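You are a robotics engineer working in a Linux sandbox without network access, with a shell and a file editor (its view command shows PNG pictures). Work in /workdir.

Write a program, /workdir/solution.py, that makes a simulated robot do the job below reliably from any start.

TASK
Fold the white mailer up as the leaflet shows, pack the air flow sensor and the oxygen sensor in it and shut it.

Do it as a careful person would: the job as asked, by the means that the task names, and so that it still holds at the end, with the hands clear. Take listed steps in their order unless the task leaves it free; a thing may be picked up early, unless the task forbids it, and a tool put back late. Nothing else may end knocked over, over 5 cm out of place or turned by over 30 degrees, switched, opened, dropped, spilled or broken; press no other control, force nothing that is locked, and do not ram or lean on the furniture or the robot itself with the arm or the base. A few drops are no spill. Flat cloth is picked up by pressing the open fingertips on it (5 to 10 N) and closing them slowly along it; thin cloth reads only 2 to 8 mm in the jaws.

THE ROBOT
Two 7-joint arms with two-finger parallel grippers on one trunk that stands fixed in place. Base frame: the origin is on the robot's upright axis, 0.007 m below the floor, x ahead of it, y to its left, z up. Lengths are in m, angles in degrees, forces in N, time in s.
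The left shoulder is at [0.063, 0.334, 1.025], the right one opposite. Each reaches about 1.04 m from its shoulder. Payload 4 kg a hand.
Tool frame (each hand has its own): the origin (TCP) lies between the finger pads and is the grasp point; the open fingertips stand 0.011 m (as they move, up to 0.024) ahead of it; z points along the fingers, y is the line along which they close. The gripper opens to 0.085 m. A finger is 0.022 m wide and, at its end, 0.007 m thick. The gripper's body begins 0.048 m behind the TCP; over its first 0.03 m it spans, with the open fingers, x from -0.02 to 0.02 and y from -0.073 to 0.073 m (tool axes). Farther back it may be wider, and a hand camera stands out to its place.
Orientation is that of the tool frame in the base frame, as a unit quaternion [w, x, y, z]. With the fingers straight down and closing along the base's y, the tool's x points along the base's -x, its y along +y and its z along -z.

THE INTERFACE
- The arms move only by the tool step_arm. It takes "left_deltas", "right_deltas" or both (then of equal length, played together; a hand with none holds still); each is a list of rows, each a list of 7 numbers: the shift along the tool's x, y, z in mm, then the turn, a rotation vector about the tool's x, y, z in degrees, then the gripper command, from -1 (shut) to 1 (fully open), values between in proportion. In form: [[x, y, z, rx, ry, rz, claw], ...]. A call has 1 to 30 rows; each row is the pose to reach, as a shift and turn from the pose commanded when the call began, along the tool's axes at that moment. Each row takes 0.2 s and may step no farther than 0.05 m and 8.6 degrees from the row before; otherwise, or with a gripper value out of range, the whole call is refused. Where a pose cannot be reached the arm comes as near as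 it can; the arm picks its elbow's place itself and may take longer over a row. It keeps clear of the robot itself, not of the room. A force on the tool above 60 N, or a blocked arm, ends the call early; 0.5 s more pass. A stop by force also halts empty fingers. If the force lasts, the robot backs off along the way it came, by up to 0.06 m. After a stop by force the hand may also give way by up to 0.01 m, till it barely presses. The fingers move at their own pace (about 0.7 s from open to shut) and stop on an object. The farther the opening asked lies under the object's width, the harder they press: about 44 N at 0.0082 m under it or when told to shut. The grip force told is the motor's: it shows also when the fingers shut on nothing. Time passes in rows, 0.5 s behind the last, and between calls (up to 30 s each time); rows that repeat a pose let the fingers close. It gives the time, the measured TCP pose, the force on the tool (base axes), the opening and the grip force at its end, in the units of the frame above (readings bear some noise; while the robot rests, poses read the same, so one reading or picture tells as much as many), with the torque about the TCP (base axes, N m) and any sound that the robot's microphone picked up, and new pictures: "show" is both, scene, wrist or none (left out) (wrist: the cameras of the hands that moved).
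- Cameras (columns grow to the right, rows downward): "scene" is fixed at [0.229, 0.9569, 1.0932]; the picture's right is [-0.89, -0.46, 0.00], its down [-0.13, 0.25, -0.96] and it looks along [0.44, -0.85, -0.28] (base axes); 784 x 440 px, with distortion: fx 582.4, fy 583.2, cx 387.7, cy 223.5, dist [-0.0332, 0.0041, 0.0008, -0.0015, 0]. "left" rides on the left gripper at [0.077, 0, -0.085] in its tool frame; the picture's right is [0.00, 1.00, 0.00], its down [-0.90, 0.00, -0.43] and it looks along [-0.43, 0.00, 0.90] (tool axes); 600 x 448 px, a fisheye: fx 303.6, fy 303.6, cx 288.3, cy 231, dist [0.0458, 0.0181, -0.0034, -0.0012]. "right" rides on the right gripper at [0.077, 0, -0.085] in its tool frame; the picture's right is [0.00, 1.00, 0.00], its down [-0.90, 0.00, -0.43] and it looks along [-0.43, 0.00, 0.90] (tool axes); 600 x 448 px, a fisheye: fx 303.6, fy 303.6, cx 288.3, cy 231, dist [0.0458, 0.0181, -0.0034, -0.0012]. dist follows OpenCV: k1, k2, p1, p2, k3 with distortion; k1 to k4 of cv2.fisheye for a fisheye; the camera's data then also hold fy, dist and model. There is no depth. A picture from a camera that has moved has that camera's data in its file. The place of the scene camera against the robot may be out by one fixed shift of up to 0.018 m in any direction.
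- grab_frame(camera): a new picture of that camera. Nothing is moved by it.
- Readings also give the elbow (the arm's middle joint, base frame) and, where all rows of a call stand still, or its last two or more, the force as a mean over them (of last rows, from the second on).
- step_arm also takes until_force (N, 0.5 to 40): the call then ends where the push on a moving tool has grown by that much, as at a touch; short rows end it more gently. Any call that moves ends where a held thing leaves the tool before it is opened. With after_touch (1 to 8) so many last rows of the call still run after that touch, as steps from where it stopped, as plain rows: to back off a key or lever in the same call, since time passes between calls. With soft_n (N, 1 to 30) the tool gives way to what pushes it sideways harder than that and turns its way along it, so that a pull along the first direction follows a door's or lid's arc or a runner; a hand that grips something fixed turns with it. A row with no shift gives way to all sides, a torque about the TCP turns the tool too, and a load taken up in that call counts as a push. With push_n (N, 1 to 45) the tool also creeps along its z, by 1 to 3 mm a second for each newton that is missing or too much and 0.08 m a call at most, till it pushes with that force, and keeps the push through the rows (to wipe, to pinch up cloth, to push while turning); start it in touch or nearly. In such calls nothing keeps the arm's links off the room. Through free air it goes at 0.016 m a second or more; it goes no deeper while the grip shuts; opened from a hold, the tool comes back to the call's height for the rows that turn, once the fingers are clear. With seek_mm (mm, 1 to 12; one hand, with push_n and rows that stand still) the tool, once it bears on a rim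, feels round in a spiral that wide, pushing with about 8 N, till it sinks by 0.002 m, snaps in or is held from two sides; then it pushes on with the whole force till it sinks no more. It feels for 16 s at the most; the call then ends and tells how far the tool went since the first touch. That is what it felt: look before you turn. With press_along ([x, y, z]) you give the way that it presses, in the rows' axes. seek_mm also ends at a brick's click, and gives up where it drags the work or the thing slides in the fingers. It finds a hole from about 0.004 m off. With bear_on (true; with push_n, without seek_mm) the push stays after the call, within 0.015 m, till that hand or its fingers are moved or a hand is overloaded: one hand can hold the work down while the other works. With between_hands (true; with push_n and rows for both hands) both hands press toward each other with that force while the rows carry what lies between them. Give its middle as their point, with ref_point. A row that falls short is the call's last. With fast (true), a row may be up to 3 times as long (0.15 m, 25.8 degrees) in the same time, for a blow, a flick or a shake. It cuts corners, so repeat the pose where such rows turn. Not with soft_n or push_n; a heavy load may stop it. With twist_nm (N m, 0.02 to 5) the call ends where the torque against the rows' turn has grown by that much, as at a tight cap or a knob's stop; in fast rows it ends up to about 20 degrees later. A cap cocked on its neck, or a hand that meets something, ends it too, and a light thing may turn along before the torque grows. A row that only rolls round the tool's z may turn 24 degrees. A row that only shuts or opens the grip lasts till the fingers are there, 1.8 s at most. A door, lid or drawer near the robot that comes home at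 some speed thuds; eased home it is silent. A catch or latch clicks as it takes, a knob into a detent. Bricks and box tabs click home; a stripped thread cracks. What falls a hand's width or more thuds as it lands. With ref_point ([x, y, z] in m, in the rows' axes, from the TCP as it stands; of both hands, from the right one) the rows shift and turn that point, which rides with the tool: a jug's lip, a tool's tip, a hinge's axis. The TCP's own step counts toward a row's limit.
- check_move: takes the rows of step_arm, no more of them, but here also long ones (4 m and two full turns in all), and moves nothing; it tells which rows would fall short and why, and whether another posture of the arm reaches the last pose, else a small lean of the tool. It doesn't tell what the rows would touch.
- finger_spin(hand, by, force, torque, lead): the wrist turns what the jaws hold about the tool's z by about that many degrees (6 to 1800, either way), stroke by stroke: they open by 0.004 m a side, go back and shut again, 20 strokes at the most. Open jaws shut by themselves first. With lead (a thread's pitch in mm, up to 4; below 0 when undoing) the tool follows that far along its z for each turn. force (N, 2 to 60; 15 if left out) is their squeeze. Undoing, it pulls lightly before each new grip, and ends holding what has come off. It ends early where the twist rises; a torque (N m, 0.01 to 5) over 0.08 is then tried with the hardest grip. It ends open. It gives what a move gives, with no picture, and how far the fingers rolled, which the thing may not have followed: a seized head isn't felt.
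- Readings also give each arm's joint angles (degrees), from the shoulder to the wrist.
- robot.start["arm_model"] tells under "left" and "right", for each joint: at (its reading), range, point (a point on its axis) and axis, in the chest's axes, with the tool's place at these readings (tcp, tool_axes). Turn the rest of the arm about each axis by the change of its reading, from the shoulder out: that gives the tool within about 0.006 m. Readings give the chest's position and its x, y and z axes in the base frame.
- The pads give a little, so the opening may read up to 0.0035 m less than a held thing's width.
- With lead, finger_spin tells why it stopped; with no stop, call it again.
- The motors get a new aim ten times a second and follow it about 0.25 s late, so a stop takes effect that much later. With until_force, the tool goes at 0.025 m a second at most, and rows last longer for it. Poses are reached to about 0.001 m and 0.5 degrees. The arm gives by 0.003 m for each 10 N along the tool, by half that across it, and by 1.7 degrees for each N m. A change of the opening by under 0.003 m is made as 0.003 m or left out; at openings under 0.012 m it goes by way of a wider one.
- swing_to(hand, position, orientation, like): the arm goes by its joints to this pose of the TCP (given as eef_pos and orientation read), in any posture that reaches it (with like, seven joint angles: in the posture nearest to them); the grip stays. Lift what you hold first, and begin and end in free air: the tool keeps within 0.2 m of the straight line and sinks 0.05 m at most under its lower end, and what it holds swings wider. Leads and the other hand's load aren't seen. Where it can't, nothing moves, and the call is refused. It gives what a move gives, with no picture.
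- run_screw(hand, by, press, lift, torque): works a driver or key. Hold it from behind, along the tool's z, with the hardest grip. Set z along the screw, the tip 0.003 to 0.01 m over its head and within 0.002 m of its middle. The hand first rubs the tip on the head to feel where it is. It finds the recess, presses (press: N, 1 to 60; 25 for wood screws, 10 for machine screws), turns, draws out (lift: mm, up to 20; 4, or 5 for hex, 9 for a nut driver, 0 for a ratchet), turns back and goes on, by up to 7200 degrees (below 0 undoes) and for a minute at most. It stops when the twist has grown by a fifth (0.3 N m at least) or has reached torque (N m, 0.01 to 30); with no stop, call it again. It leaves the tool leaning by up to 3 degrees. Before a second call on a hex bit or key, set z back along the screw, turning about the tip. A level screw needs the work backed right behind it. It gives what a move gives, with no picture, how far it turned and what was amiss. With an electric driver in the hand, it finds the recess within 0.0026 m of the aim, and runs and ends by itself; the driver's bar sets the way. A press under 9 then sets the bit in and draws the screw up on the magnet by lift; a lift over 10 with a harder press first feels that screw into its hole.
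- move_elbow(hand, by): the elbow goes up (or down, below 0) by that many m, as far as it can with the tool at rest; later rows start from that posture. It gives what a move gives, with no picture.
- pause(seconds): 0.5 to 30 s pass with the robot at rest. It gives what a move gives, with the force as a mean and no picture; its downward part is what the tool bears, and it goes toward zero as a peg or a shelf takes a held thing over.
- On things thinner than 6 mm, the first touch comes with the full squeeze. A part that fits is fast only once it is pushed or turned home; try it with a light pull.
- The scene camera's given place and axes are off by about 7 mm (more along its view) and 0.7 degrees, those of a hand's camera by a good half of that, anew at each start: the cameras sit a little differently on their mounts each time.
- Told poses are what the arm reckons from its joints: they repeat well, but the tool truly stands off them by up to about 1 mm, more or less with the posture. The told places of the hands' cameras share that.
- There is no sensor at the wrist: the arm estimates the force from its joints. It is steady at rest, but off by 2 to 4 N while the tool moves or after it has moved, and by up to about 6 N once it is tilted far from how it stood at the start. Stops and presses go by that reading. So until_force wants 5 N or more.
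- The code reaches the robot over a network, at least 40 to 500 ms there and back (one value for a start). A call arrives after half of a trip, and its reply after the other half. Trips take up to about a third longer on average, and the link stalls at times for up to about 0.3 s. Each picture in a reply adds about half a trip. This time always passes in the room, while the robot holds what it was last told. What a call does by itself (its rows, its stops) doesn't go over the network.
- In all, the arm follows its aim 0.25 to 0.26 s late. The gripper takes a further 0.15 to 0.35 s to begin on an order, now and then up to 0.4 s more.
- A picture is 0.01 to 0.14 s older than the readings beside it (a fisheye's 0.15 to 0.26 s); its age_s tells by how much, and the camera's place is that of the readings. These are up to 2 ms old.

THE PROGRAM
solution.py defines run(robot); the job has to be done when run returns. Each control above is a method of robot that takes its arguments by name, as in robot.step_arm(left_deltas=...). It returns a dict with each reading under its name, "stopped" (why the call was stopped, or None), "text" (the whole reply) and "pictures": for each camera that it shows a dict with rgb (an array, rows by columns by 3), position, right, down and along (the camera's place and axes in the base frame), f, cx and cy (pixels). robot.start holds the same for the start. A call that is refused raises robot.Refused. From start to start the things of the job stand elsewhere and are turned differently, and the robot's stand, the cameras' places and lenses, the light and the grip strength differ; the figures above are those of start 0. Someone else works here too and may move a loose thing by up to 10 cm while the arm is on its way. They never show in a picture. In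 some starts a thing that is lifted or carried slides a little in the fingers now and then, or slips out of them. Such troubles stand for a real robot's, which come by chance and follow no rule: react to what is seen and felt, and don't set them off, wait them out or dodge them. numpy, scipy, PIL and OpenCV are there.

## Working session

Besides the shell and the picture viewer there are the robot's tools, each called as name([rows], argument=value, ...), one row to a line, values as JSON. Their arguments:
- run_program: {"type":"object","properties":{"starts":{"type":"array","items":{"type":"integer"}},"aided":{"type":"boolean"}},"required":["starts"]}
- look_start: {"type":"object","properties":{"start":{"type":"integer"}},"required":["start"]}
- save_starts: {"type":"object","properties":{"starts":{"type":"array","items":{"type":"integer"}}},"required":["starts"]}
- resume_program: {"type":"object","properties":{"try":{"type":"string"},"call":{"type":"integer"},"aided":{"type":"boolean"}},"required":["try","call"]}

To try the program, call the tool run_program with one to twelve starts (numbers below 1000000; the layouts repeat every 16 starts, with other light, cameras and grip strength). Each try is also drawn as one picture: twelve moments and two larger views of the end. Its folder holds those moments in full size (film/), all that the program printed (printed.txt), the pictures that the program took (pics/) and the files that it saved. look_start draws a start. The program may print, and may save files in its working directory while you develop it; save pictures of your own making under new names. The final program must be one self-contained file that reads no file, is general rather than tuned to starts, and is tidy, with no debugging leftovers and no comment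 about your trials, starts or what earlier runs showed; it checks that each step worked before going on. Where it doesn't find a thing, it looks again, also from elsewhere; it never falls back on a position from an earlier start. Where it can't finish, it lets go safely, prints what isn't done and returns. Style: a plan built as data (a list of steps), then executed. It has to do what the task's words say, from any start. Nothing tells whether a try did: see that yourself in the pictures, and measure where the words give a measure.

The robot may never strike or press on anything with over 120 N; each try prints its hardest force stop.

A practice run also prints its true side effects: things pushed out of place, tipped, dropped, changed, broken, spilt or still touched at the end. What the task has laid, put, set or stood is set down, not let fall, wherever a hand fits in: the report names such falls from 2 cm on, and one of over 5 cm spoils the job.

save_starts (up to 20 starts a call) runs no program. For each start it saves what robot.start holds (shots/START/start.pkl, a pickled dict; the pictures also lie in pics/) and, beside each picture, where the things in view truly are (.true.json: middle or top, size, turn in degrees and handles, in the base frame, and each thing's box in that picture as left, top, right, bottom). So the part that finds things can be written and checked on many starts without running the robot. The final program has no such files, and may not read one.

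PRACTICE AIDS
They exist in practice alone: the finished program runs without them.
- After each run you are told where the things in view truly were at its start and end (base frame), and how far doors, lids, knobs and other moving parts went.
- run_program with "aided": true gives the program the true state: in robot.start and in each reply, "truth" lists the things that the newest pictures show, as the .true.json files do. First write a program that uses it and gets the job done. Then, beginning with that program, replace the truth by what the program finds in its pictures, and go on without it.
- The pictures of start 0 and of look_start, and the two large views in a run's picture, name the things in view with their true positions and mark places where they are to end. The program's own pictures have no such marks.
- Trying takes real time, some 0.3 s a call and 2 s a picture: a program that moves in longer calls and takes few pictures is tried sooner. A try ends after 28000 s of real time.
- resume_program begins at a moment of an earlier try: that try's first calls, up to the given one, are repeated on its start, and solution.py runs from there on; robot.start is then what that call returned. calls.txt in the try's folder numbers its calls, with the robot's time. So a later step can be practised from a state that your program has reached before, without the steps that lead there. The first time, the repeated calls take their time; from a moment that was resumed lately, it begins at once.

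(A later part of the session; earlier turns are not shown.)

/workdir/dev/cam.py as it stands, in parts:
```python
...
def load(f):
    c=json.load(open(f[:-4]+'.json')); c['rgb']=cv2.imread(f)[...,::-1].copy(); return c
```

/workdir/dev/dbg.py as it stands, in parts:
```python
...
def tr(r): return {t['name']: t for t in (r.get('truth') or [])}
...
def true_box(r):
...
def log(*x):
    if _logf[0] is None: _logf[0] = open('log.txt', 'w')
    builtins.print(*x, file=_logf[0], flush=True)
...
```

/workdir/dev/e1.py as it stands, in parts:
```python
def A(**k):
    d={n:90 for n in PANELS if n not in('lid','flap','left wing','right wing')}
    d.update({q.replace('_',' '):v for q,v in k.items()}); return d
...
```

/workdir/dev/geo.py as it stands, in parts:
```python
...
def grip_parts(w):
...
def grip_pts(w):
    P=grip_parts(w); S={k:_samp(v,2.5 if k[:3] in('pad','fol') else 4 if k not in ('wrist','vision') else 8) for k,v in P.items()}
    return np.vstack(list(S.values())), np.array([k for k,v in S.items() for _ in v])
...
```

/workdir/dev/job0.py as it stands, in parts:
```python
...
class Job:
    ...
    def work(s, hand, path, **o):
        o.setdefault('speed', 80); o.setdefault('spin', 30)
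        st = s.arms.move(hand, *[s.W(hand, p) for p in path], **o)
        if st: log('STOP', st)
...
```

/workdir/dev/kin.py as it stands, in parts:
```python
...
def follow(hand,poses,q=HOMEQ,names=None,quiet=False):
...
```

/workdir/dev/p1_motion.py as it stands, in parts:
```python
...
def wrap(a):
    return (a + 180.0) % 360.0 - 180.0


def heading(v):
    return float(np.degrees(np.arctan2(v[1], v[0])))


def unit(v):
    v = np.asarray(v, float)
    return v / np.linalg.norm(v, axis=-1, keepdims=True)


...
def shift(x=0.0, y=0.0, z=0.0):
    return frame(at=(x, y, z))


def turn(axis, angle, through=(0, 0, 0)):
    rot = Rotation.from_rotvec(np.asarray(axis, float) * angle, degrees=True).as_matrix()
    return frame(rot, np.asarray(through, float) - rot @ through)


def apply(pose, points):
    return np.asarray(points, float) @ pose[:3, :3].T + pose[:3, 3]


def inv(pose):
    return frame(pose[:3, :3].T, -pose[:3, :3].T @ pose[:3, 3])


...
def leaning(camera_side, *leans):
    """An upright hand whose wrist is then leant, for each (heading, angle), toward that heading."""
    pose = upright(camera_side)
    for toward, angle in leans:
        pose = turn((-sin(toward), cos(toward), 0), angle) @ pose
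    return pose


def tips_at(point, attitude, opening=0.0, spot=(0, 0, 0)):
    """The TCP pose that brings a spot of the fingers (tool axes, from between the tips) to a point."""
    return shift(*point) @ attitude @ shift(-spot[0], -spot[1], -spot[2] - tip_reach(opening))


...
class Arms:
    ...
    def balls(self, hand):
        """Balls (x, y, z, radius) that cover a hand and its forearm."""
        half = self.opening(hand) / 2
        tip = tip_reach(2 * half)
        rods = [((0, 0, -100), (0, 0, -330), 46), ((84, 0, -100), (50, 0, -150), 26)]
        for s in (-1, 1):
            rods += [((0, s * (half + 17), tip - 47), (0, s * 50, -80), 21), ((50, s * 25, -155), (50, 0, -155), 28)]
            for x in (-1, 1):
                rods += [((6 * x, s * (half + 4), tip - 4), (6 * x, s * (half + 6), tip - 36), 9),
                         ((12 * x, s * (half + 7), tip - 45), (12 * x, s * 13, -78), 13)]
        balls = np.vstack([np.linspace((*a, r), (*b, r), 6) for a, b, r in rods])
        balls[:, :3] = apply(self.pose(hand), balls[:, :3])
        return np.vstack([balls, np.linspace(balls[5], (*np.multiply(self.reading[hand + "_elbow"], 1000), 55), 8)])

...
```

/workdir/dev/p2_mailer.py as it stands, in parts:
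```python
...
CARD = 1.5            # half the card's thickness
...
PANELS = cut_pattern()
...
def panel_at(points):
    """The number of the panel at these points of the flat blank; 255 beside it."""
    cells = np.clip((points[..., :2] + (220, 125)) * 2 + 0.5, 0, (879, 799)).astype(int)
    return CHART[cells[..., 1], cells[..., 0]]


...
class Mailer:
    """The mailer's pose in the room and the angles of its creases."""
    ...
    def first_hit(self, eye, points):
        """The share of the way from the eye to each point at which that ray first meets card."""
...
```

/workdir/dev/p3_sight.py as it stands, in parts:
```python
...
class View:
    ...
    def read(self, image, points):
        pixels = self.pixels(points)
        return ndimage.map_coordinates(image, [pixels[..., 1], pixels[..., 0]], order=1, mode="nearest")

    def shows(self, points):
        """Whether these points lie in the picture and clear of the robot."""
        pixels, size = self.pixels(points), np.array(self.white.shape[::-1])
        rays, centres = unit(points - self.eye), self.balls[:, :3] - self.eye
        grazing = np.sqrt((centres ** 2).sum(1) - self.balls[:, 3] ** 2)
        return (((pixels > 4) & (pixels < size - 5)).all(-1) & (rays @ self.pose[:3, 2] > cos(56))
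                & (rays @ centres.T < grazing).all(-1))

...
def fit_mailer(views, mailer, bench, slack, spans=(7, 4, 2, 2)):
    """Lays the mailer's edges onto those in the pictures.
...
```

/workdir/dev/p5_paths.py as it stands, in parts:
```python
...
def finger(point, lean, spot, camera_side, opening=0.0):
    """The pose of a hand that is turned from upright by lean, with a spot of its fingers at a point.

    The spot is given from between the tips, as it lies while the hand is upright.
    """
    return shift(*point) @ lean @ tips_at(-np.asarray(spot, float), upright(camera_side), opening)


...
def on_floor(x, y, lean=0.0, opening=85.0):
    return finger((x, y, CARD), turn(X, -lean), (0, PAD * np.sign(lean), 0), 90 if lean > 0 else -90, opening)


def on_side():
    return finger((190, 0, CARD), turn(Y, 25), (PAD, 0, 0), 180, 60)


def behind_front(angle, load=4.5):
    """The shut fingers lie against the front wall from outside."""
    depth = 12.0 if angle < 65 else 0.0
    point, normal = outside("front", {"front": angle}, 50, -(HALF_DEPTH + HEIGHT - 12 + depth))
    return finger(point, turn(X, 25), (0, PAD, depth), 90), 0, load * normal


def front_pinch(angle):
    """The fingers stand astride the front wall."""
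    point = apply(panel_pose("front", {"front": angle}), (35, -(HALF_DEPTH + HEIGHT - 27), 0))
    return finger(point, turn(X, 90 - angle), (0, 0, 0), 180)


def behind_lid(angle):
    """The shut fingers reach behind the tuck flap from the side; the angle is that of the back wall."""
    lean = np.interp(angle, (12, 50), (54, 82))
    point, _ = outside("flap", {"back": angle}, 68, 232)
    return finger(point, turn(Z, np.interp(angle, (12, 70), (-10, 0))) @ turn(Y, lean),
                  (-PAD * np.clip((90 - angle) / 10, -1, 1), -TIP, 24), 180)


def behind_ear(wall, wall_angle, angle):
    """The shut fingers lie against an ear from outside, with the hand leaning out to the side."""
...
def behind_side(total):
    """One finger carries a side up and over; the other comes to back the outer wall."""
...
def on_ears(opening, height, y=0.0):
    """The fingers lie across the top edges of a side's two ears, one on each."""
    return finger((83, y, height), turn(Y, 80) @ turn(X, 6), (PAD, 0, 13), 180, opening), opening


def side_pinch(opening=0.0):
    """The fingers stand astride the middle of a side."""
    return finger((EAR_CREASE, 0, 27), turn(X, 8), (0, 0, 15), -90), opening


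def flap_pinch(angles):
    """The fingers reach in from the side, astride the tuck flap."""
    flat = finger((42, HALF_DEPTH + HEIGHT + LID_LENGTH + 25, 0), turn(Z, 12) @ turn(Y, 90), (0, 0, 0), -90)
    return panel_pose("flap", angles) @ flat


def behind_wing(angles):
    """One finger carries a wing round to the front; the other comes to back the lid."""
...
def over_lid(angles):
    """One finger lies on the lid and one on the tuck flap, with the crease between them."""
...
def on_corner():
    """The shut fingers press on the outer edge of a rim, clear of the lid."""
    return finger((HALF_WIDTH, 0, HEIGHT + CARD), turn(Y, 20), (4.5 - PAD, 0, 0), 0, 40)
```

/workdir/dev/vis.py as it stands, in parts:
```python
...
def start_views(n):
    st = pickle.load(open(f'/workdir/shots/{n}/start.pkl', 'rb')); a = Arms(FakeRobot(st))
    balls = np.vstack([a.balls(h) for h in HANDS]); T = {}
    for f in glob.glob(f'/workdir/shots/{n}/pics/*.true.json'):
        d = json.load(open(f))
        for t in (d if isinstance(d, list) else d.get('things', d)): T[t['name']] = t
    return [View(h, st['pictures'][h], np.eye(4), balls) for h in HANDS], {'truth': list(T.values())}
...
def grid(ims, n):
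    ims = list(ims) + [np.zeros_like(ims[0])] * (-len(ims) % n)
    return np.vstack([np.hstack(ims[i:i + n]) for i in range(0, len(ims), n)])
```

View /workdir/tmp/m.png

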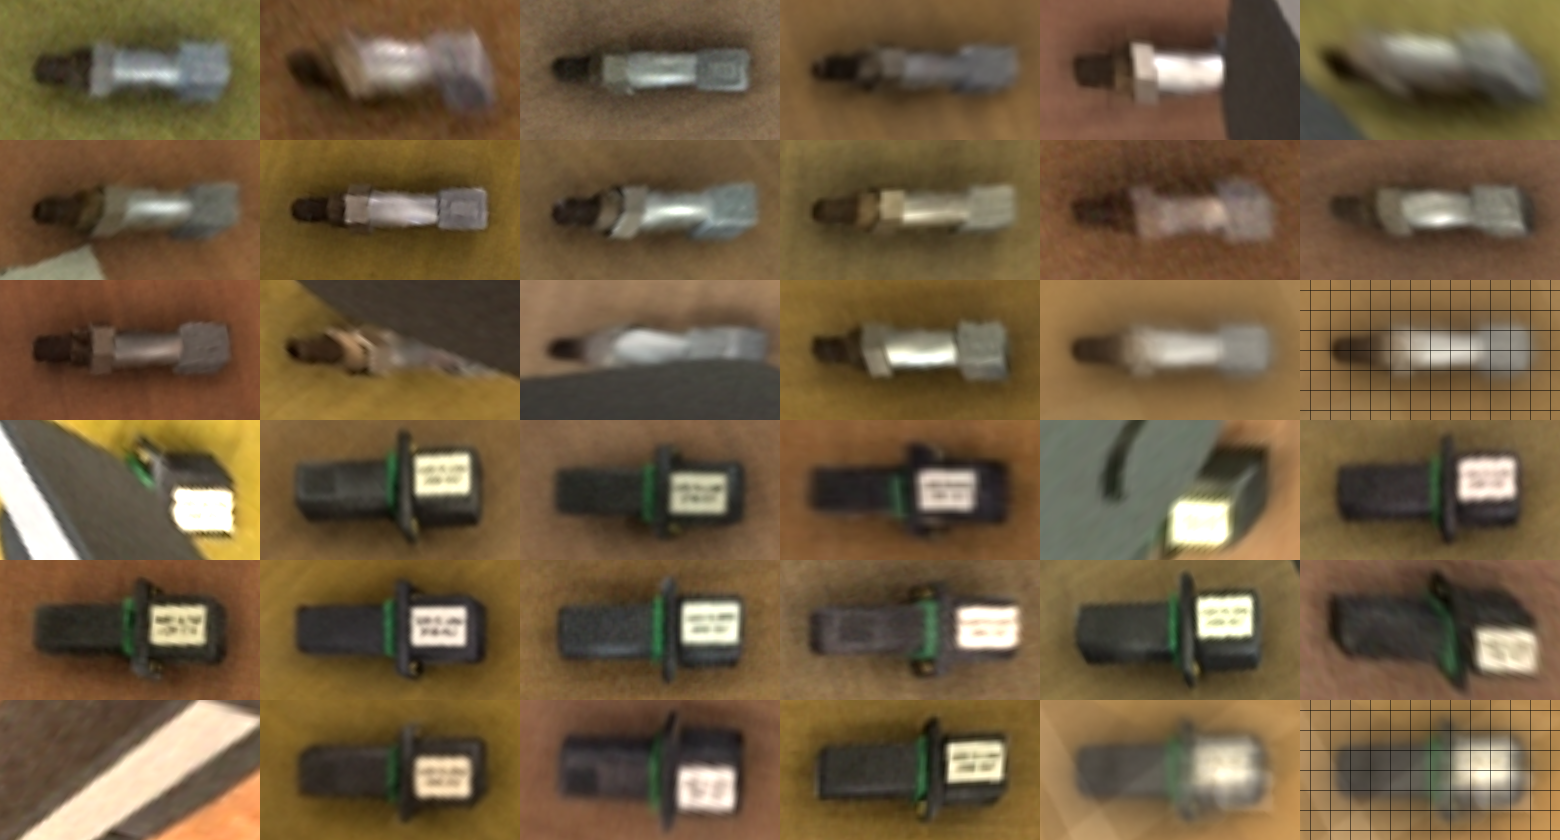

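```bash
cd /workdir && cat > dev/p4_bench.py <<'EOF'


# ---------------------------------------------------------------- seeing the bench and the sensors

DARK, PALE, EITHER = (1, 0), (0, 1), (1, 1)
SENSOR_LOOKS = {    # stretches along a sensor: from, to, width, shade
    "oxygen sensor": [(-48, -30, 13, DARK), (-30, -20, 16, EITHER), (-20, -8, 25, PALE), (-8, 24, 20, PALE),
                      (24, 48, 23, PALE)],
    "air flow sensor": [(-46, 4, 23, DARK), (4, 10, 46, DARK), (10, 46, 31, EITHER)],
}
SENSOR_MIDDLE = 11.0    # above what it lies on


def lattice(xs, ys, z):
    return np.stack([*np.meshgrid(xs, ys, indexing="ij"), np.full((len(xs), len(ys)), z)], -1)


def shades(view, points, mailer, bench):
    """How dark and how pale, beside the bench's wood, a lattice of points looks; and where that can be told."""
    colour = np.stack([view.read(view.colour[..., c], points) for c in range(3)], -1) + 4
    covered = np.isfinite(mailer.first_hit(view.eye, points.reshape(-1, 3))).reshape(points.shape[:2])
    shown = view.shows(points) & ~ndimage.binary_dilation(covered)
    sample = shown & (bench.depth(points) > 10) & (bench.depth(points) < 400)
    if not sample.any():
        return np.zeros((*shown.shape, 2), np.float32), sample
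    red, green, blue = np.moveaxis(colour / np.median(colour[sample], axis=0), -1, 0)
    dark = np.clip((0.66 - red) / 0.15, 0, 1)
    pale = np.clip((np.log(blue / red) - 0.12) / 0.12, 0, 1) * (1 - dark)
    return np.float32(np.stack([dark, pale], -1)), shown


def merged_shades(views, points, mailer, bench):
    """The shades from several views, with the steepest view counting most."""
    total, weights = 0, 0
    for view in views:
        shade, shown = shades(view, points, mailer, bench)
        weight = shown * unit(view.eye - points)[..., 2] ** 12
        total, weights = total + shade * weight[..., None], weights + weight
    return np.float32(total / np.maximum(weights, 1e-12)[..., None]), weights > 0


class Bench:
    """The bench top: its front edge, and how much room there is round each point of it."""

    CELL = 4.0

    def __init__(self, edge):
        self.edge = edge    # a frame on the front edge, with x pointing onto the bench
        self.xs, self.ys = np.arange(150, 1100, self.CELL), np.arange(-800, 800, self.CELL)
        self.clearance = None

    @property
    def height(self):
        return self.edge[2, 3]

    def depth(self, points):
        return (np.asarray(points)[..., :2] - self.edge[:2, 3]) @ self.edge[:2, 0]

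    def lies_behind(self, eye, points):
        ground = eye + (points - eye) * ((self.height - eye[2]) / np.minimum(points[:, 2] - eye[2], -1e-6))[:, None]
        return (self.depth(ground) > 3) & (self.room(ground) > 0)

    def room(self, points):
        """The distance from the nearest thing that is not part of the job, or from the bench's far ends."""
        points = np.asarray(points)
        if self.clearance is None:
            return np.full(points.shape[:-1], np.inf)
        cells = np.clip((points[..., :2] - (self.xs[0], self.ys[0])) / self.CELL + 0.5, 0, np.subtract(self.clearance.shape, 1))
        return self.clearance[cells[..., 0].astype(int), cells[..., 1].astype(int)]

    def find_edge(self, views, mailer):
        """Takes the line with the clearest step from the light floor of the room to the wood."""
        height = mailer.pose[2, 3] - CARD
        xs, ys = np.arange(330, 620, 1.0), np.arange(-400, 401, 8.0)
        points = lattice(xs, ys, height)
        steps = 0
        for view in views:
            light, dark = (view.read(view.white, points + d * X) for d in (-3, 3))
            bare = np.isinf(mailer.first_hit(view.eye, (points - 6 * X).reshape(-1, 3))).reshape(light.shape)
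            steps = steps + np.tanh(3 * (light - dark) / (light + dark + 10)) * bare * view.shows(points)
        slants = np.arange(-20, 20.1, 0.2)
        rows = np.arange(len(xs))[:, None] - np.tan(np.radians(slants))[:, None, None] * ys
        score = ndimage.map_coordinates(steps, [rows, rows * 0 + np.arange(len(ys))], order=1).mean(2)
        k, i = np.unravel_index(score.argmax(), score.shape)
        self.edge = shift(xs[i], 0, height) @ turn(Z, slants[k])
        return score.max() > 0.25

    def chart(self, views, mailer, sensors):
        """Marks as free what looks like wood from anywhere, with what the mailer and the sensors cover."""
        points = lattice(self.xs, self.ys, self.height)
        free = ndimage.binary_dilation(panel_at(apply(inv(mailer.pose), points)) < 255, iterations=4)
        for view in views:
            shade, shown = shades(view, points, mailer, self)
            free |= ndimage.binary_opening(shown & (ndimage.uniform_filter(shade.sum(-1), 3) < 0.5))
        for pose in sensors:
            free |= np.linalg.norm(points - pose[:3, 3], axis=-1) < 70
        taken = ndimage.binary_opening(~free & (self.depth(points) > 15), iterations=3)
        self.clearance = ndimage.distance_transform_edt(~taken) * self.CELL


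def sensor_stencil(name, yaw, cell):
    """Weights for the shades round a sensor that lies at this yaw; a perfect match sums to 1."""
    span = np.arange(-(60 // cell), 60 // cell + 1) * cell
    x, y, _ = np.moveaxis(apply(turn(Z, -yaw), lattice(span, span, 0)), -1, 0)

    def cover(start, end, width, margin):
        inset = np.minimum(np.minimum(x - start, end - x), width / 2 - np.abs(y))
        return np.clip((inset + margin) / cell + 0.5, 0, 1)

    parts = [(cover(*size, 0), np.array(shade)) for *size, shade in SENSOR_LOOKS[name]]
    body = sum(part for part, _ in parts)
    ring = np.clip(np.max([cover(*size, 9) for *size, _ in SENSOR_LOOKS[name]], axis=0) - body, 0, 1)
    return np.float32(sum(part[..., None] * (0.3 + 0.7 * shade) for part, shade in parts) / body.sum()
                      - ring[..., None] / ring.sum())


def match_sensor(name, shade, points, yaws):
    """The pose at which a sensor matches a lattice of shades best, and how well."""
    cell = np.linalg.norm(points[1, 0] - points[0, 0])
    scores = np.array([sum(cv2.filter2D(shade[..., c], -1, stencil[..., c]) for c in range(2))
                       for stencil in (sensor_stencil(name, yaw, cell) for yaw in yaws)])
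    k, i, j = np.unravel_index(scores.argmax(), scores.shape)
    return shift(*points[i, j]) @ turn(Z, yaws[k]), scores.max()


def find_sensor(name, views, mailer, bench, xs, ys):
    """A sensor's pose on the bench within these bounds, or None."""
    def best(xs, ys, yaws):
        points = lattice(xs, ys, bench.height + SENSOR_MIDDLE)
        shade, _ = merged_shades(views, points, mailer, bench)
        return match_sensor(name, shade, points, yaws)

    pose, _ = best(np.arange(*xs, 3.0), np.arange(*ys, 3.0), np.arange(0, 360, 9))
    around = np.arange(-70, 70.1)
    pose, score = best(pose[0, 3] + around, pose[1, 3] + around, heading(pose[:, 0]) + np.arange(-9, 9.1))
    find_sensor.score = score
    return pose if score > 0.45 else None
EOF
cat > tmp/a.py <<'EOF'
exec(open('/workdir/dev/vis.py').read())
ims=[]; L={}
for n in range(16):
    vs,r=start_views(n); B=true_box(r); t=time.time()
    b=Bench(shift(0,0,742))
    m,ta=fit_mailer(vs,Mailer(B),b,{'x':.1,'y':.1,'z':.1,'yaw':.1,'left':3,'right':3},(12,7,4,2,2))
    ok=b.find_edge(vs,m); o=f'{n} {ok} edge {b.edge[0,3]} {heading(b.edge[:,0]):.1f}'; S=[]
    for k in SENSOR_LOOKS:
        p=find_sensor(k,vs,m,b,(400,950),(-700,700)); t_=tr(r)[k]; S.append(shift(*np.multiply(t_['centre'],1000))@turn(Z,t_['yaw']))
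        o+=f' | {find_sensor.score:.2f} '+(f"{p[:2,3]-np.multiply(t_['centre'],1000)[:2]} {wrap(heading(p[:,0])-t_['yaw']):.0f}" if p is not None else 'None')
    b.chart(vs,m,S); print(o,'%.1f'%(time.time()-t)); L[n]=(B,b.edge,b.clearance,S)
    sh,w=merged_shades(vs,lattice(b.xs,b.ys,b.height),m,b)
    ims.append(np.uint8(np.dstack([sh[...,0]*255,sh[...,1]*255,(b.clearance==0)*120+(~w)*100]))[::-1,::-1])
pickle.dump(L,open('/workdir/tmp/layouts.pkl','wb'))
cv2.imwrite('/workdir/tmp/m.png',grid(ims,4))
EOF
python3 tmp/a.py
```

```text
0 True edge 442.0 6.2 | 0.69 [3. 0.] 4 | 0.55 [ -7. 708.] -77 1.9
1 True edge 505.0 -4.8 | 0.32 None | 0.56 [-5.  8.] 167 1.8
2 True edge 414.0 -1.0 | 0.36 None | 0.74 [0. 1.] 0 1.8
3 True edge 439.0 -6.4 | 0.74 [ 5. -2.] 2 | 0.57 [-27. 557.] 158 1.8
4 True edge 522.0 5.0 | 0.43 None | 0.49 [-109.  599.] -73 1.8
5 True edge 410.0 -4.6 | 0.47 [  65. -174.] 95 | 0.67 [-1.  1.] 0 1.8
6 True edge 438.0 -2.0 | 0.68 [ 5. -3.] 2 | 0.10 None 1.8
7 True edge 431.0 -4.0 | 0.83 [-1. -1.] 1 | 0.64 [-1.  0.] 0 1.8
8 True edge 405.0 3.2 | 0.75 [ 3. -2.] 2 | 0.65 [-1. -1.] 1 1.7
9 True edge 459.0 -5.0 | 0.68 [5. 0.] 2 | 0.57 [-215. -299.] 177 1.8
10 True edge 446.0 2.6 | 0.74 [2. 3.] -3 | 0.58 [1. 0.] 2 1.8
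11 True edge 432.0 3.8 | 0.81 [ 0. -1.] -0 | 0.51 [ 2. -8.] -8 1.7
12 True edge 411.0 2.0 | 0.31 None | 0.60 [-275.  759.] 62 2.0
13 True edge 428.0 -4.6 | 0.69 [-2. -1.] 1 | 0.65 [-1.  1.] 1 2.0
14 True edge 451.0 -7.2 | 0.67 [2. 2.] -1 | 0.61 [-9. -4.] -168 2.0
15 True edge 460.0 -6.4 | 0.70 [ 1. -1.] 1 | 0.58 [ 1. -3.] 1 1.8
```

View /workdir/tmp/m.png

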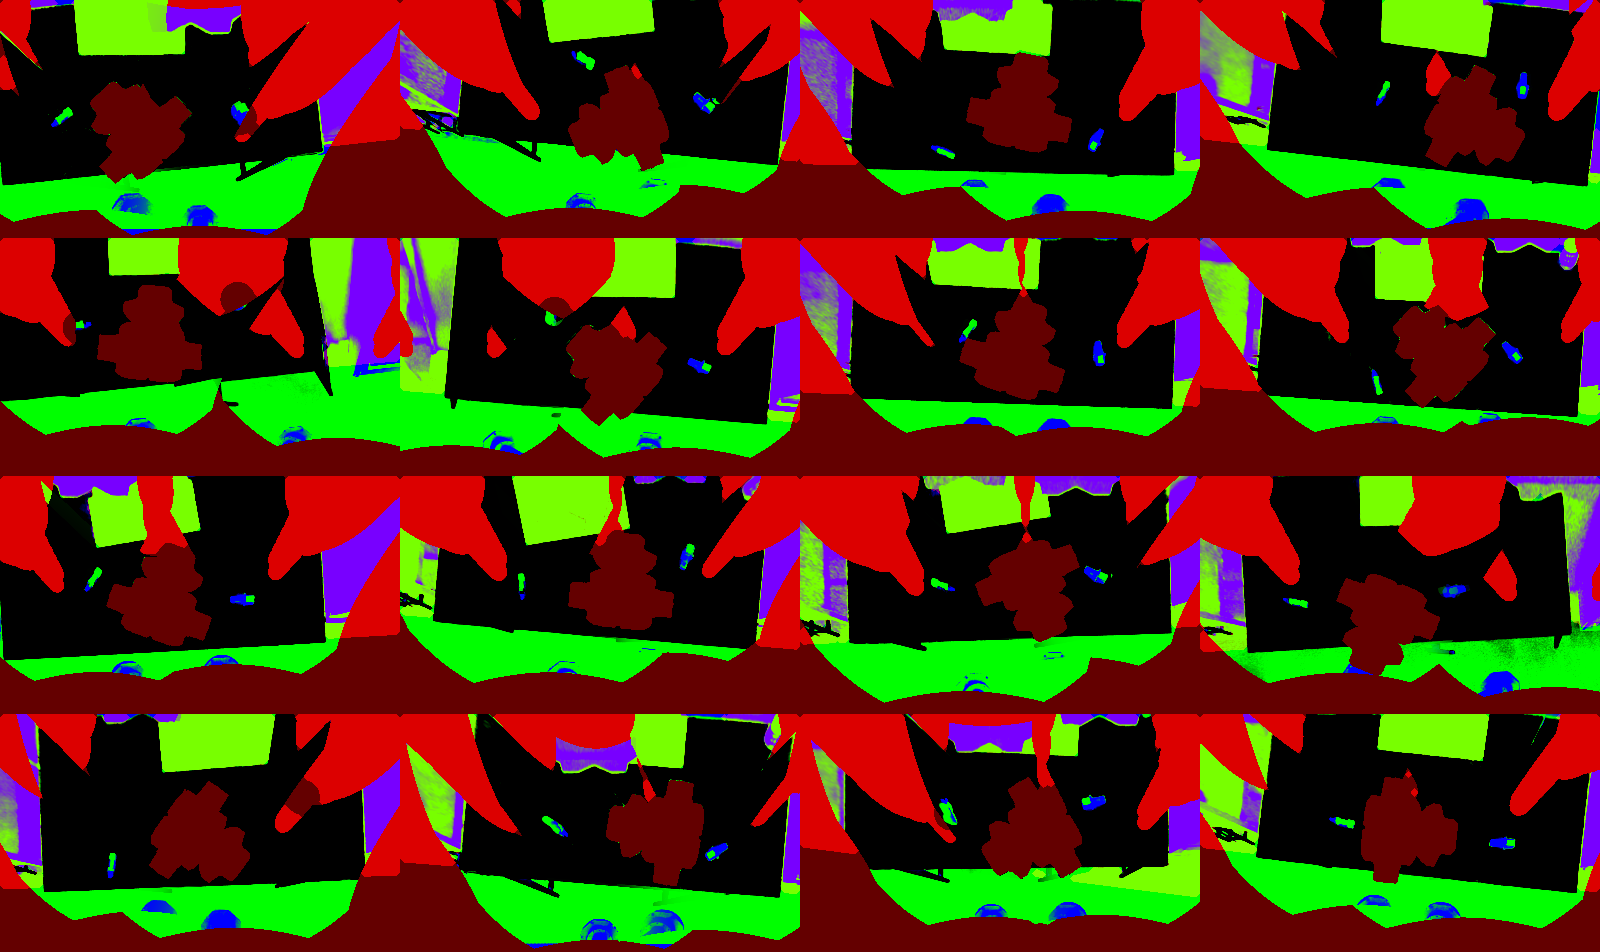

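```bash
cd /workdir && cat > tmp/a.py <<'EOF'
exec(open('/workdir/dev/vis.py').read())
from scipy.optimize import differential_evolution
def outline(name):
    return np.array([(x,s*w/2,0) for a,b,w,_ in SENSOR_LOOKS[name] for x in np.linspace(a,b,int((b-a)/5)+2) for s in (-1,1)])
OX,AI=outline('oxygen sensor'),outline('air flow sensor')
def sd(name,q):
    return np.min([np.maximum(np.maximum(a-q[:,0],q[:,0]-b),np.abs(q[:,1])-w/2) for a,b,w,_ in SENSOR_LOOKS[name]])
G={w:grip_pts(w)[0] for w in (28,30,37)}
G={w:np.vstack([p[p[:,2]>-190][::7]]+list(grip_parts(w).values())) for w,p in G.items()}
def hand(T,w):
    p=apply(T,G[w]); x,y,z=p.T
    lid=np.where(z<215,50-y,99); lid=np.where(np.abs(x)>125,99,lid)
    fr=np.where(z<60,y+50,np.hypot(np.maximum(y+50,0),z-60)); si=np.where(z<60,75-np.abs(x),np.hypot(np.maximum(75-np.abs(x),0),z-60))
    return [lid.min(),fr.min(),si.min()],p[z<26]
def ev(v,fo,fa,go,ga,wo,wa):
    psi,xo,yo,xa,ya,po,pa,dpsi=v
    out=[]
    Po=shift(xo,yo)@turn(Z,90-psi+fo); Pa=shift(xa,ya)@turn(Z,90-psi-dpsi+fa)
    for P,o in ((Po,OX),(Pa,AI)):
        q=apply(P,o); out+=[50-q[:,1].max(),q[:,1].min()+47,71-np.abs(q[:,0]).max()]
    out.append(sd('oxygen sensor',apply(inv(Po)@Pa,AI))+1)
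    for P,g,pt,w,z,ps in ((Po,go,po,wo,8 if go<20 else 11,psi),(Pa,ga,pa,wa,9,psi+dpsi)):
        T=tips_at(apply(P,(g,0,z)),leaning(270-ps,(270-ps,pt)),w); c,low=hand(T,w); out+=c
    out.append(sd('oxygen sensor',apply(inv(Po),low)))
    return np.array(out)
for fo,go,wo in ((0,8,28),(180,8,28)):
  for fa,ga,wa in ((0,-14,30),(180,-14,30)):
    r=differential_evolution(lambda v:-ev(v,fo,fa,go,ga,wo,wa).min(),[(30,70),(-40,-10),(-10,20),(10,40),(-20,10),(0,20),(0,20),(-15,15)],maxiter=60,popsize=10,seed=1,polish=False)
    print(fo,fa,r.x,ev(r.x,fo,fa,go,ga,wo,wa))
EOF
python3 tmp/a.py
```

```text
0 0 [ 41.7 -25.9  -3.   27.1   0.4   9.1   0.   -9.5] [9.5 3.9 8.4 2.4 2.4 6.3 2.5 4.6 6.8 6.2 8.  2.4 8.8 3.6]
0 180 [ 38.  -25.7  -0.2  26.8   2.8   9.2  18.7   3.6] [ 5.3  5.  10.6  5.2  5.1  5.   5.5  5.  10.5  5.1  6.3  8.9  6.7  5.1]
180 0 [ 36.8 -20.2   5.3  28.1   0.5   5.8   0.   -4.5] [ 2.4  7.  12.8  2.3  2.4  5.2  8.3  8.8  6.8  2.4  8.   2.4  7.8  6.4]
180 180 [ 36.5 -20.1   3.1  28.4   2.7   1.9  19.3   3.1] [ 4.5  4.7 13.1  4.5  4.4  4.3  4.2  4.7  7.4  4.5  8.9  8.9  4.7  6.4]
```

```bash
cd /workdir && cat > dev/p6_push.py <<'EOF'


# ---------------------------------------------------------------- sliding the flat blank
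# A fingertip on the bench pushes in a notch of the outline. Points of the plane are complex numbers here.

BALANCE = 50j        # the blank's centre of gravity
GYRATION = 125.0     # how far from it the friction acts
NOTCHES = [(137.4 - 63j, 135, 45), (137.4 + 63j, 225, 45), (104 + 116.5j, 187, 50), (82 + 210j, 215, 35)]
NOTCHES += [(-place.conjugate(), 180 - way, spread) for place, way, spread in NOTCHES]
CORNERS = np.array([s * x + 1j * y for s in (-1, 1) for x, y in (
    (35, -110), (115, -102), (204, -46), (204, 46), (127, 92), (121, 185), (60, 257))]) - BALANCE


def flat(points):
    return np.asarray(points)[..., :2] @ (1, 1j)


def raised(places, z=0.0):
    return np.stack([np.real(places), np.imag(places), np.full(np.shape(places), z)], -1)


def list_strokes():
    """For each stroke: its notch, the way into that, and the blank's shift and turn at five moments."""
    strokes = []
    for place, way, spread in NOTCHES:
        arm = place - BALANCE
        for push in np.exp(1j * np.radians(way + spread * np.linspace(-1.1, 1.1, 7))):
            spin = (arm.conjugate() * push).imag / GYRATION ** 2 + 1e-9
            for length in (15, 35, 70, 120, 180):
                turned = np.exp(1j * spin * np.linspace(0, length, 5) / abs(push + 1j * spin * arm))
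                strokes.append((arm, np.exp(1j * np.radians(way)), push * (turned - 1) / (1j * spin), turned))
    return map(np.array, zip(*strokes))


STROKE_ARM, STROKE_ENTRY, STROKE_SHIFT, STROKE_TURN = list_strokes()


def strokes_left(place, facing, goal, leeway=1.0):
    """About how many strokes part a blank from the goal; 0 once it is near enough."""
    front = (place + facing * (50 - 110j - BALANCE) - flat(apply(goal, (50, -110, 0)))) / flat(goal[:, 0])
    errors = np.abs([front.real, front.imag, np.angle(facing / flat(goal[:, 0]), deg=True)])
    over = [np.maximum(e - leeway * allowed, 0) / stride for e, allowed, stride in zip(errors, (40, 13, 8), (70, 70, 25))]
    return np.linalg.norm(over, axis=0) + np.any(over, axis=0)


def plan_stroke(pose, goal, bench, sensors, shoulders):
    """The fingertip's track for the first stroke of the best series; None if the blank is there already."""
    place, facing = np.array([flat(apply(pose, raised(BALANCE)))]), np.array([flat(pose[:, 0])])
    if not strokes_left(place, facing, goal).any():
        return None
    spent, first, best = np.zeros(1), None, (np.inf, None)
    for _ in range(9):
        places = place[:, None, None] + facing[:, None, None] * STROKE_SHIFT
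        facings = facing[:, None, None] * STROKE_TURN
        tips = places + facings * STROKE_ARM[:, None]
        corners = places[..., 1:, None] + facings[..., 1:, None] * CORNERS
        shoulder = np.where(tips.imag.mean(-1, keepdims=True) > 0, *shoulders)
        faults = [90 - bench.depth(raised(places[..., 1:])), 22 - bench.room(raised(corners)).min(-1),
                  60 - bench.room(raised(tips)), 25 - bench.depth(raised(tips)), np.abs(tips - shoulder) - 735]
        for sensor in map(flat, sensors):
            faults += [85 - np.abs(corners - sensor).min(-1), 90 - np.abs(tips - sensor)]
        cost = (spent[:, None] + 1 + sum(np.maximum(fault, 0).max(-1) for fault in faults) / 8).ravel()
        if first is None:
            tracks = np.c_[tips[0, :, 0] - 13 * facing * STROKE_ENTRY, tips[0]]
        first = np.arange(len(cost)) if first is None else np.repeat(first, len(STROKE_ARM))
        place, facing = places[..., -1].ravel(), facings[..., -1].ravel()
        left = strokes_left(place, facing, goal, 0.5)
        best = min(best, ((cost + 2 * left).min(), first[(cost + 2 * left).argmin()]))
        order = np.argsort(cost + left)[:1500]
        cells = np.round(np.c_[place.real, place.imag, np.angle(facing) * 150][order] / 15)
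        keep = order[np.sort(np.unique(cells, axis=0, return_index=True)[1])[:60]]
        place, facing, spent, first = place[keep], facing[keep], cost[keep], first[keep]
        if best[0] <= spent.min() + 1:
            break
    return tracks[best[1]]


def parking_place(sensor, pose, goal, bench, others, shoulder):
    """The nearest place where a sensor is in easy reach and clear of the blank's way and of the hands at work."""
    points = np.vstack([sensor, lattice(bench.xs[::3], bench.ys[::3], sensor[2]).reshape(-1, 3)])
    places = flat(points)
    x, y, _ = apply(inv(goal), points).T
    way = np.linspace(*(flat(apply(p, raised(BALANCE))) for p in (pose, goal)), 8)
    blank = flat(apply(pose, raised(np.r_[CORNERS, CORNERS / 2] + BALANCE)))
    faults = [75 - bench.depth(points), 70 - bench.room(points), np.abs(places - shoulder) - 640,
              np.interp(y, (130, 230), (385, 300)) - np.abs(x), 105 - np.abs(places[:, None] - blank).min(1),
              (300 - np.abs(places[:, None] - way).min(1)) / 4]
    faults += [150 - np.abs(places - flat(other)) for other in others]
    moved = np.abs(places - places[0])
    return points[np.argmin(10 * sum(np.maximum(fault, 0) for fault in faults) + moved + 100 * (moved > 0))]
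EOF
python3 - <<'EOF'
s=open('/workdir/dev/p1_motion.py').read()
s=s.replace("rods = [((0, 0, -100), (0, 0, -330), 46), ((84, 0, -100), (50, 0, -150), 26)]","rods = [((0, 0, -100), (0, 0, -330), 46), ((84, 0, -100), (50, 0, -150), 26), ((20, -30, -76), (20, 30, -76), 17)]")
open('/workdir/dev/p1_motion.py','w').write(s)
EOF
cat > tmp/a.py <<'EOF'
exec(open('/workdir/dev/vis.py').read())
L=pickle.load(open('/workdir/tmp/layouts.pkl','rb')); ims=[]
LEAF={0:(880,60,500),1:(945,-220,200),2:(880,-210,220),3:(890,-350,70),4:(950,-50,370),5:(865,-300,120),6:(905,-160,270),7:(850,-330,100),8:(840,0,420),9:(850,-110,310),10:(895,-200,220),11:(905,-260,160),12:(885,-280,150),13:(895,-340,90),14:(940,-310,110),15:(925,-340,90)}
for n,(B,edge,cl,S) in L.items():
    b=Bench(edge); P=lattice(b.xs,b.ys,0); lx,y0,y1=LEAF[n]
    row=cl[int((edge[0,3]+100-150)/4)]>0; yy=b.ys[row]
    taken=((P[...,0]>lx)&(P[...,1]>y0)&(P[...,1]<y1))|(P[...,1]<yy.min())|(P[...,1]>yy.max())
    b.clearance=ndimage.distance_transform_edt(~(taken&(b.depth(P)>15)))*4
    goal=edge@shift(75,0,CARD)@turn(Z,-90); sh=(63+334j,63-334j)
    im=np.uint8(np.dstack([255-120*taken-60*(b.depth(P)<0)]*3)).copy(); px=lambda z:np.int32(np.c_[(np.imag(z)+800)/4,(np.real(z)-150)/4])
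    sens=[s[:3,3] for s in S]; o=''
    for k in (0,1):
        p=parking_place(sens[k],B,goal,b,[sens[1-k]],sh[k]); o+=f' {sens[k][:2]}->{p[:2]}'; cv2.polylines(im,[px(flat([sens[k],p]))],False,(255,0,0)); sens[k]=p; cv2.circle(im,tuple(map(int,px(flat([p]))[0])),12,(255,0,0))
    t=time.time(); c=(105,145)[n%2]
    for k in range(25):
        cv2.polylines(im,[px(flat(apply(B,raised(np.r_[CORNERS[:7],CORNERS[:6:-1]]+BALANCE))))],True,(0,0,0) if k==0 else (0,180,0))
        tk=plan_stroke(B,goal,b,sens,sh)
        if tk is None: break
        cv2.polylines(im,[px(tk)],False,(0,0,255),2)
        p=flat(apply(B,raised(BALANCE))); f=flat(B[:,0]); arm=(tk[1]-p)/f
        pts=np.concatenate([np.linspace(a,bb,10) for a,bb in zip(tk[1:],tk[2:])]); pts[-1]+=3*(np.random.randn()+1j*np.random.randn())
        for d in np.diff(pts):
            r=arm*f; w=(r.conjugate()*d).imag/(c*c+abs(r)**2); p+=d-1j*w*r; f*=np.exp(1j*w)
        B=shift(*raised(p-f*BALANCE,B[2,3]))@turn(Z,np.angle(f,deg=True))
    print(n,k,'%.1f'%(time.time()-t),o); ims.append(im[::-1,::-1])
cv2.imwrite('/workdir/tmp/m.png',grid(ims,4))
EOF
python3 tmp/a.py
```

```text
0 3 0.2  [621. 550.]->[621. 550.] [ 629. -160.]->[ 630. -368.]
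1 7 0.7  [851.  69.]->[702. 376.] [ 682. -414.]->[ 682. -414.]
2 3 0.2  [491. 224.]->[498. 388.] [ 535. -387.]->[ 535. -387.]
3 4 0.3  [716.  68.]->[702. 352.] [ 749. -493.]->[ 642. -584.]
4 2 0.1  [742. 478.]->[678. 508.] [ 855. -153.]->[ 702. -380.]
5 3 0.2  [795. 180.]->[702. 316.] [ 585. -397.]->[ 585. -397.]
6 1 0.1  [715. 130.]->[702. 340.] [ 634. -397.]->[ 634. -397.]
7 3 0.1  [522.  92.]->[570. 376.] [ 639. -451.]->[ 639. -451.]
8 2 0.1  [673. 428.]->[678. 448.] [ 602. -170.]->[ 702. -308.]
9 2 0.1  [649. 308.]->[654. 376.] [ 765. -347.]->[ 690. -392.]
10 4 0.4  [653. 222.]->[702. 340.] [ 700. -383.]->[ 690. -428.]
11 5 0.6  [591. 412.]->[591. 412.] [ 637. -221.]->[ 702. -332.]
12 4 0.3  [490. 348.]->[486. 388.] [ 767. -412.]->[ 690. -416.]
13 4 0.2  [637. 160.]->[702. 328.] [ 546. -469.]->[ 522. -524.]
14 6 0.5  [703. 193.]->[702. 364.] [ 740. -378.]->[ 690. -428.]
15 4 0.3  [662. 229.]->[678. 364.] [ 579. -407.]->[ 579. -407.]
```

View /workdir/tmp/m.png

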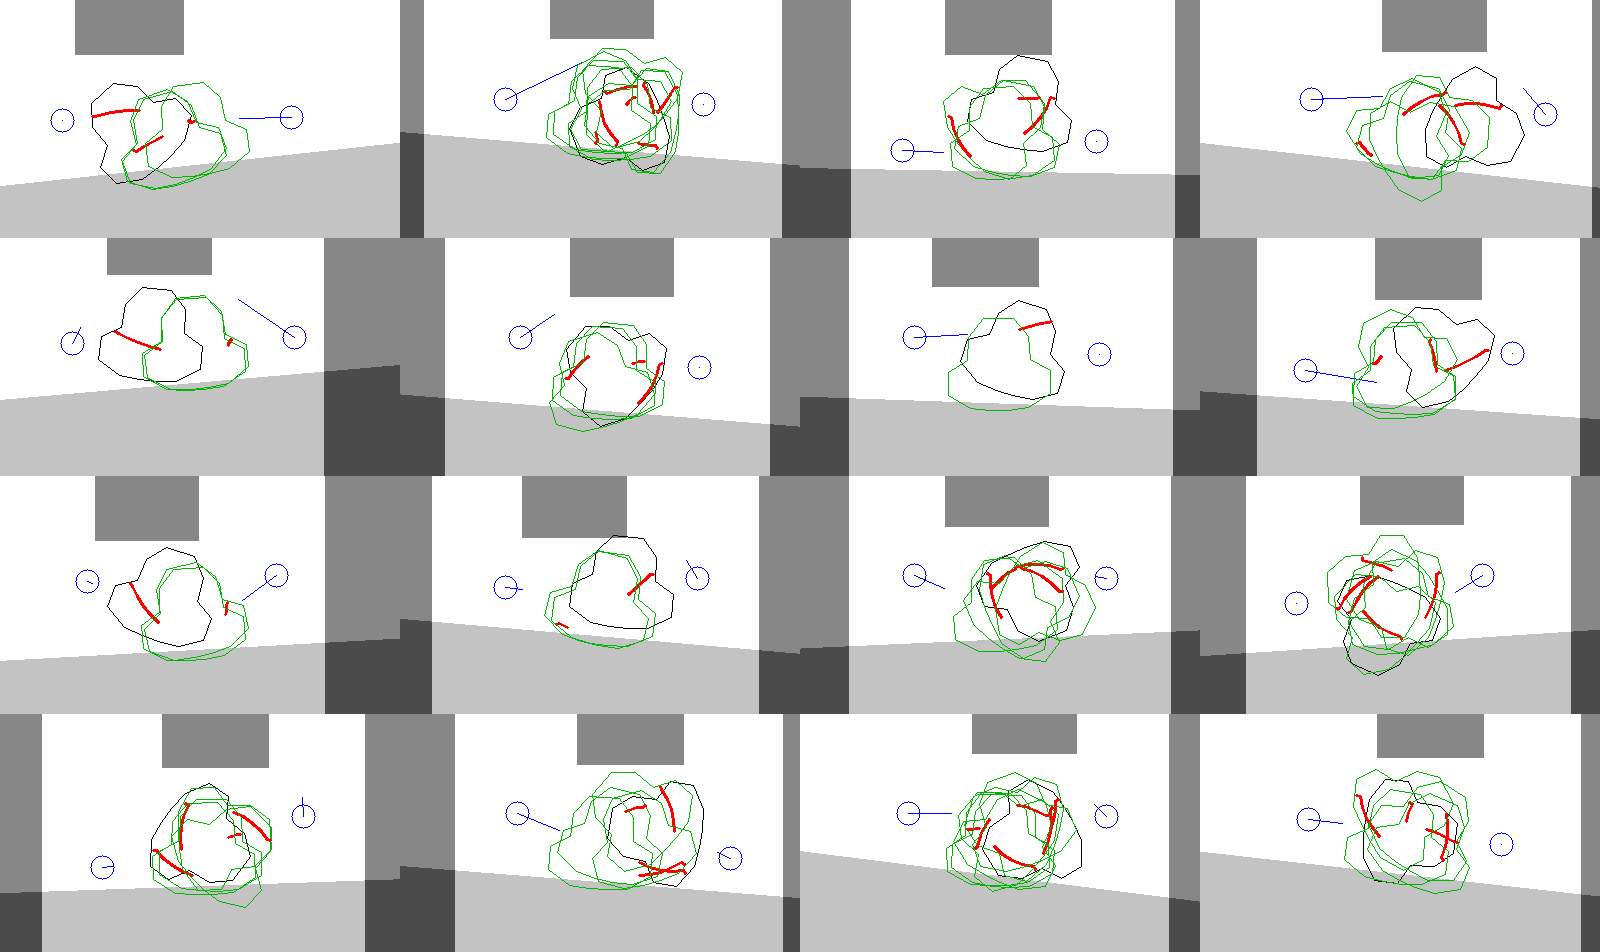

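```bash
cd /workdir && cat > tmp/pack.py <<'EOF'
exec(open('/workdir/dev/vis.py').read())
from scipy.optimize import differential_evolution
def outline(name):
    return np.array([(x,s*w/2,0) for a,b,w,_ in SENSOR_LOOKS[name] for x in np.linspace(a,b,int((b-a)/5)+2) for s in (-1,1)])
OX,AI=outline('oxygen sensor'),outline('air flow sensor')
def sd(name,q):
    return np.min([np.maximum(np.maximum(a-q[:,0],q[:,0]-b),np.abs(q[:,1])-w/2) for a,b,w,_ in SENSOR_LOOKS[name]])
G={w:grip_pts(w)[0] for w in (28,30,37)}
G={w:np.vstack([p[p[:,2]>-190][::7]]+list(grip_parts(w).values())) for w,p in G.items()}
def hand(T,w):
    p=apply(T,G[w]); x,y,z=p.T
    lid=np.where(z<215,50-y,99); lid=np.where(np.abs(x)>125,99,lid)
    fr=np.where(z<60,y+50,np.hypot(np.maximum(y+50,0),z-60)); si=np.where(z<60,75-np.abs(x),np.hypot(np.maximum(75-np.abs(x),0),z-60))
    return [lid.min(),fr.min(),si.min()],p[z<26]
def ev(v,fo,fa,go,ga,wo,wa):
    pso,xo,yo,xa,ya,po,pa,psa=v
    out=[]
    Po=shift(xo,yo)@turn(Z,90-pso+fo); Pa=shift(xa,ya)@turn(Z,90-psa+fa)
    for P,o in ((Po,OX),(Pa,AI)):
        q=apply(P,o); out+=[50-q[:,1].max(),q[:,1].min()+47,71-np.abs(q[:,0]).max()]
    out.append(sd('oxygen sensor',apply(inv(Po)@Pa,AI))+1)
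    for P,g,pt,w,z,ps in ((Po,go,po,wo,8 if go<20 else 11,pso),(Pa,ga,pa,wa,9,psa)):
        T=tips_at(apply(P,(g,0,z)),leaning(270-ps,(270-ps,pt)),w); c,low=hand(T,w); out+=c
    out.append(sd('oxygen sensor',apply(inv(Po),low)))
    return np.array(out)
for fo,go,wo in ((0,8,28),):
  for fa,ga,wa in ((0,-14,30),(180,-14,30),(0,24,37)):
    r=differential_evolution(lambda v:-ev(v,fo,fa,go,ga,wo,wa).min(),[(-50,-10),(-50,-10),(-10,20),(10,50),(-20,10),(-10,20),(-10,20),(10,50)],maxiter=50,popsize=10,seed=1,polish=False)
    print(fo,fa,r.x,ev(r.x,fo,fa,go,ga,wo,wa))
EOF
python3 tmp/pack.py
cat > tmp/a.py <<'EOF'
exec(open('/workdir/dev/vis.py').read())
def A(**k):
    d={n:90 for n in PANELS if n not in('lid','flap','left wing','right wing')}
    d.update({q.replace('_',' '):v for q,v in k.items()}); return d
look=finger((200,0,160),turn(Y,45),(0,0,0),180)
P=lambda s:s[0] if isinstance(s,tuple) else s
paths={'front':[behind_front(a) for a in (0,60,136)],'floor':[on_floor(28,15,8)],'floor2':[on_floor(0,-12)],'pinch':[front_pinch(78)],'side':[on_side()],'lid':[behind_lid(a) for a in (10,30,50,85,141)],
'earb':[behind_ear('back',80,a) for a in (-20,70,148)],'earf':[behind_ear('front',80,a) for a in (-20,70,148)],'ears':[on_ears(78,53)],'sp':[side_pinch()],'roll':[behind_side(t) for t in (20,90,180,270)],
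'flap':[flap_pinch(A(flap=f)) for f in (0,50,105)],'wing':[behind_wing(A(right_wing=w)) for w in (-20,90,165)],'over':[over_lid(A(lid=l,flap=f)) for l,f in ((-5,45),(25,105),(67,108))],'corner':[on_corner()]}
c=CH['right']
for k,p in paths.items():
    o=k.ljust(7)
    for x,y,yaw in ((470,0,-90),(520,0,-90),(585,0,-90),(610,30,-82),(470,-35,-100)):
        B=shift(x,y,744)@turn(Z,yaw); q,ok=follow('right',[B@look],quiet=True); qs=[]
        for s in p:
            q,ok=follow('right',[B@P(s)],q,quiet=True); qs.append((np.abs(q[:,None]-c.lim).min() if ok else -1,q[3]))
        qs=np.array(qs); o+=f' | m{qs[:,0].min():3.0f} el {qs[:,1].min():3.0f}-{qs[:,1].max():3.0f}'
    print(o)
print(c.lim)
EOF
python3 tmp/a.py
```

```text
0 0 [-29.4 -31.6   0.3  29.6   0.5  19.7  -0.1  31.4] [ 2.2  2.3  5.8  2.1  2.3  4.2  2.2 22.9  5.3  2.1  7.4  2.9  6.   7.9]
0 180 [-29.1 -31.9   0.7  31.5   5.2  19.7  19.7  38.5] [ 1.8  2.6  5.7  1.6  6.6  1.9  2.2 22.6  5.5  1.7  8.  10.2  1.7 34.1]
0 0 [-44.3 -26.1   6.   24.   -3.   16.6  19.   45.6] [ 1.6 14.2  3.1  9.7  3.6  3.3  1.   2.6  7.4 11.9  1.7  3.5  1.8 23.7]
front   | m 15 el 120-130 | m 20 el 113-125 | m 28 el 104-117 | m 32 el  98-113 | m -1 el 123-131
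floor   | m 60 el  85- 85 | m 55 el  74- 74 | m 46 el  57- 57 | m 38 el  40- 40 | m 54 el  91- 91
floor2  | m 51 el  91- 91 | m 47 el  82- 82 | m 41 el  68- 68 | m 33 el  56- 56 | m 49 el  96- 96
pinch   | m 31 el 114-114 | m 39 el 106-106 | m 49 el  96- 96 | m 57 el  88- 88 | m 29 el 116-116
side    | m 32 el 113-113 | m 42 el 103-103 | m 56 el  89- 89 | m 65 el  72- 72 | m 21 el 124-124
lid     | m 17 el  69-124 | m 19 el  54-115 | m 21 el  23-103 | m -1 el   2- 89 | m 10 el  83-135
earb    | m 26 el  87-119 | m 35 el  75-110 | m 47 el  57- 97 | m 19 el  21- 81 | m 16 el 100-129
earf    | m 13 el 104-132 | m 22 el  94-123 | m 34 el  79-111 | m 47 el  59- 96 | m  2 el 115-143
ears    | m 15 el 112-112 | m 21 el 103-103 | m 30 el  90- 90 | m 40 el  72- 72 | m 10 el 122-122
sp      | m 39 el 106-106 | m 47 el  98- 98 | m 42 el  85- 85 | m 34 el  74- 74 | m 34 el 111-111
roll    | m 12 el 100-114 | m 10 el  91-104 | m  8 el  77- 90 | m  4 el  64- 72 | m 14 el 106-125
flap    | m 29 el 103-116 | m 38 el  92-107 | m 40 el  77- 93 | m 37 el  55- 76 | m -1 el 115-126
wing    | m 28 el  93-101 | m 34 el  82- 91 | m 42 el  65- 76 | m 32 el  37- 54 | m 17 el 105-113
over    | m 11 el  61-134 | m 14 el  43-125 | m -1 el   2-113 | m -1 el   2- 99 | m -1 el  76-145
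corner  | m 36 el 109-109 | m 46 el  99- 99 | m 59 el  86- 86 | m 53 el  70- 70 | m 28 el 117-117
[[-175.  175.]
 [-126.  126.]
 [-175.  175.]
 [   2.  145.]
 [-175.  175.]
 [-117.  117.]
 [-175.  175.]]
```

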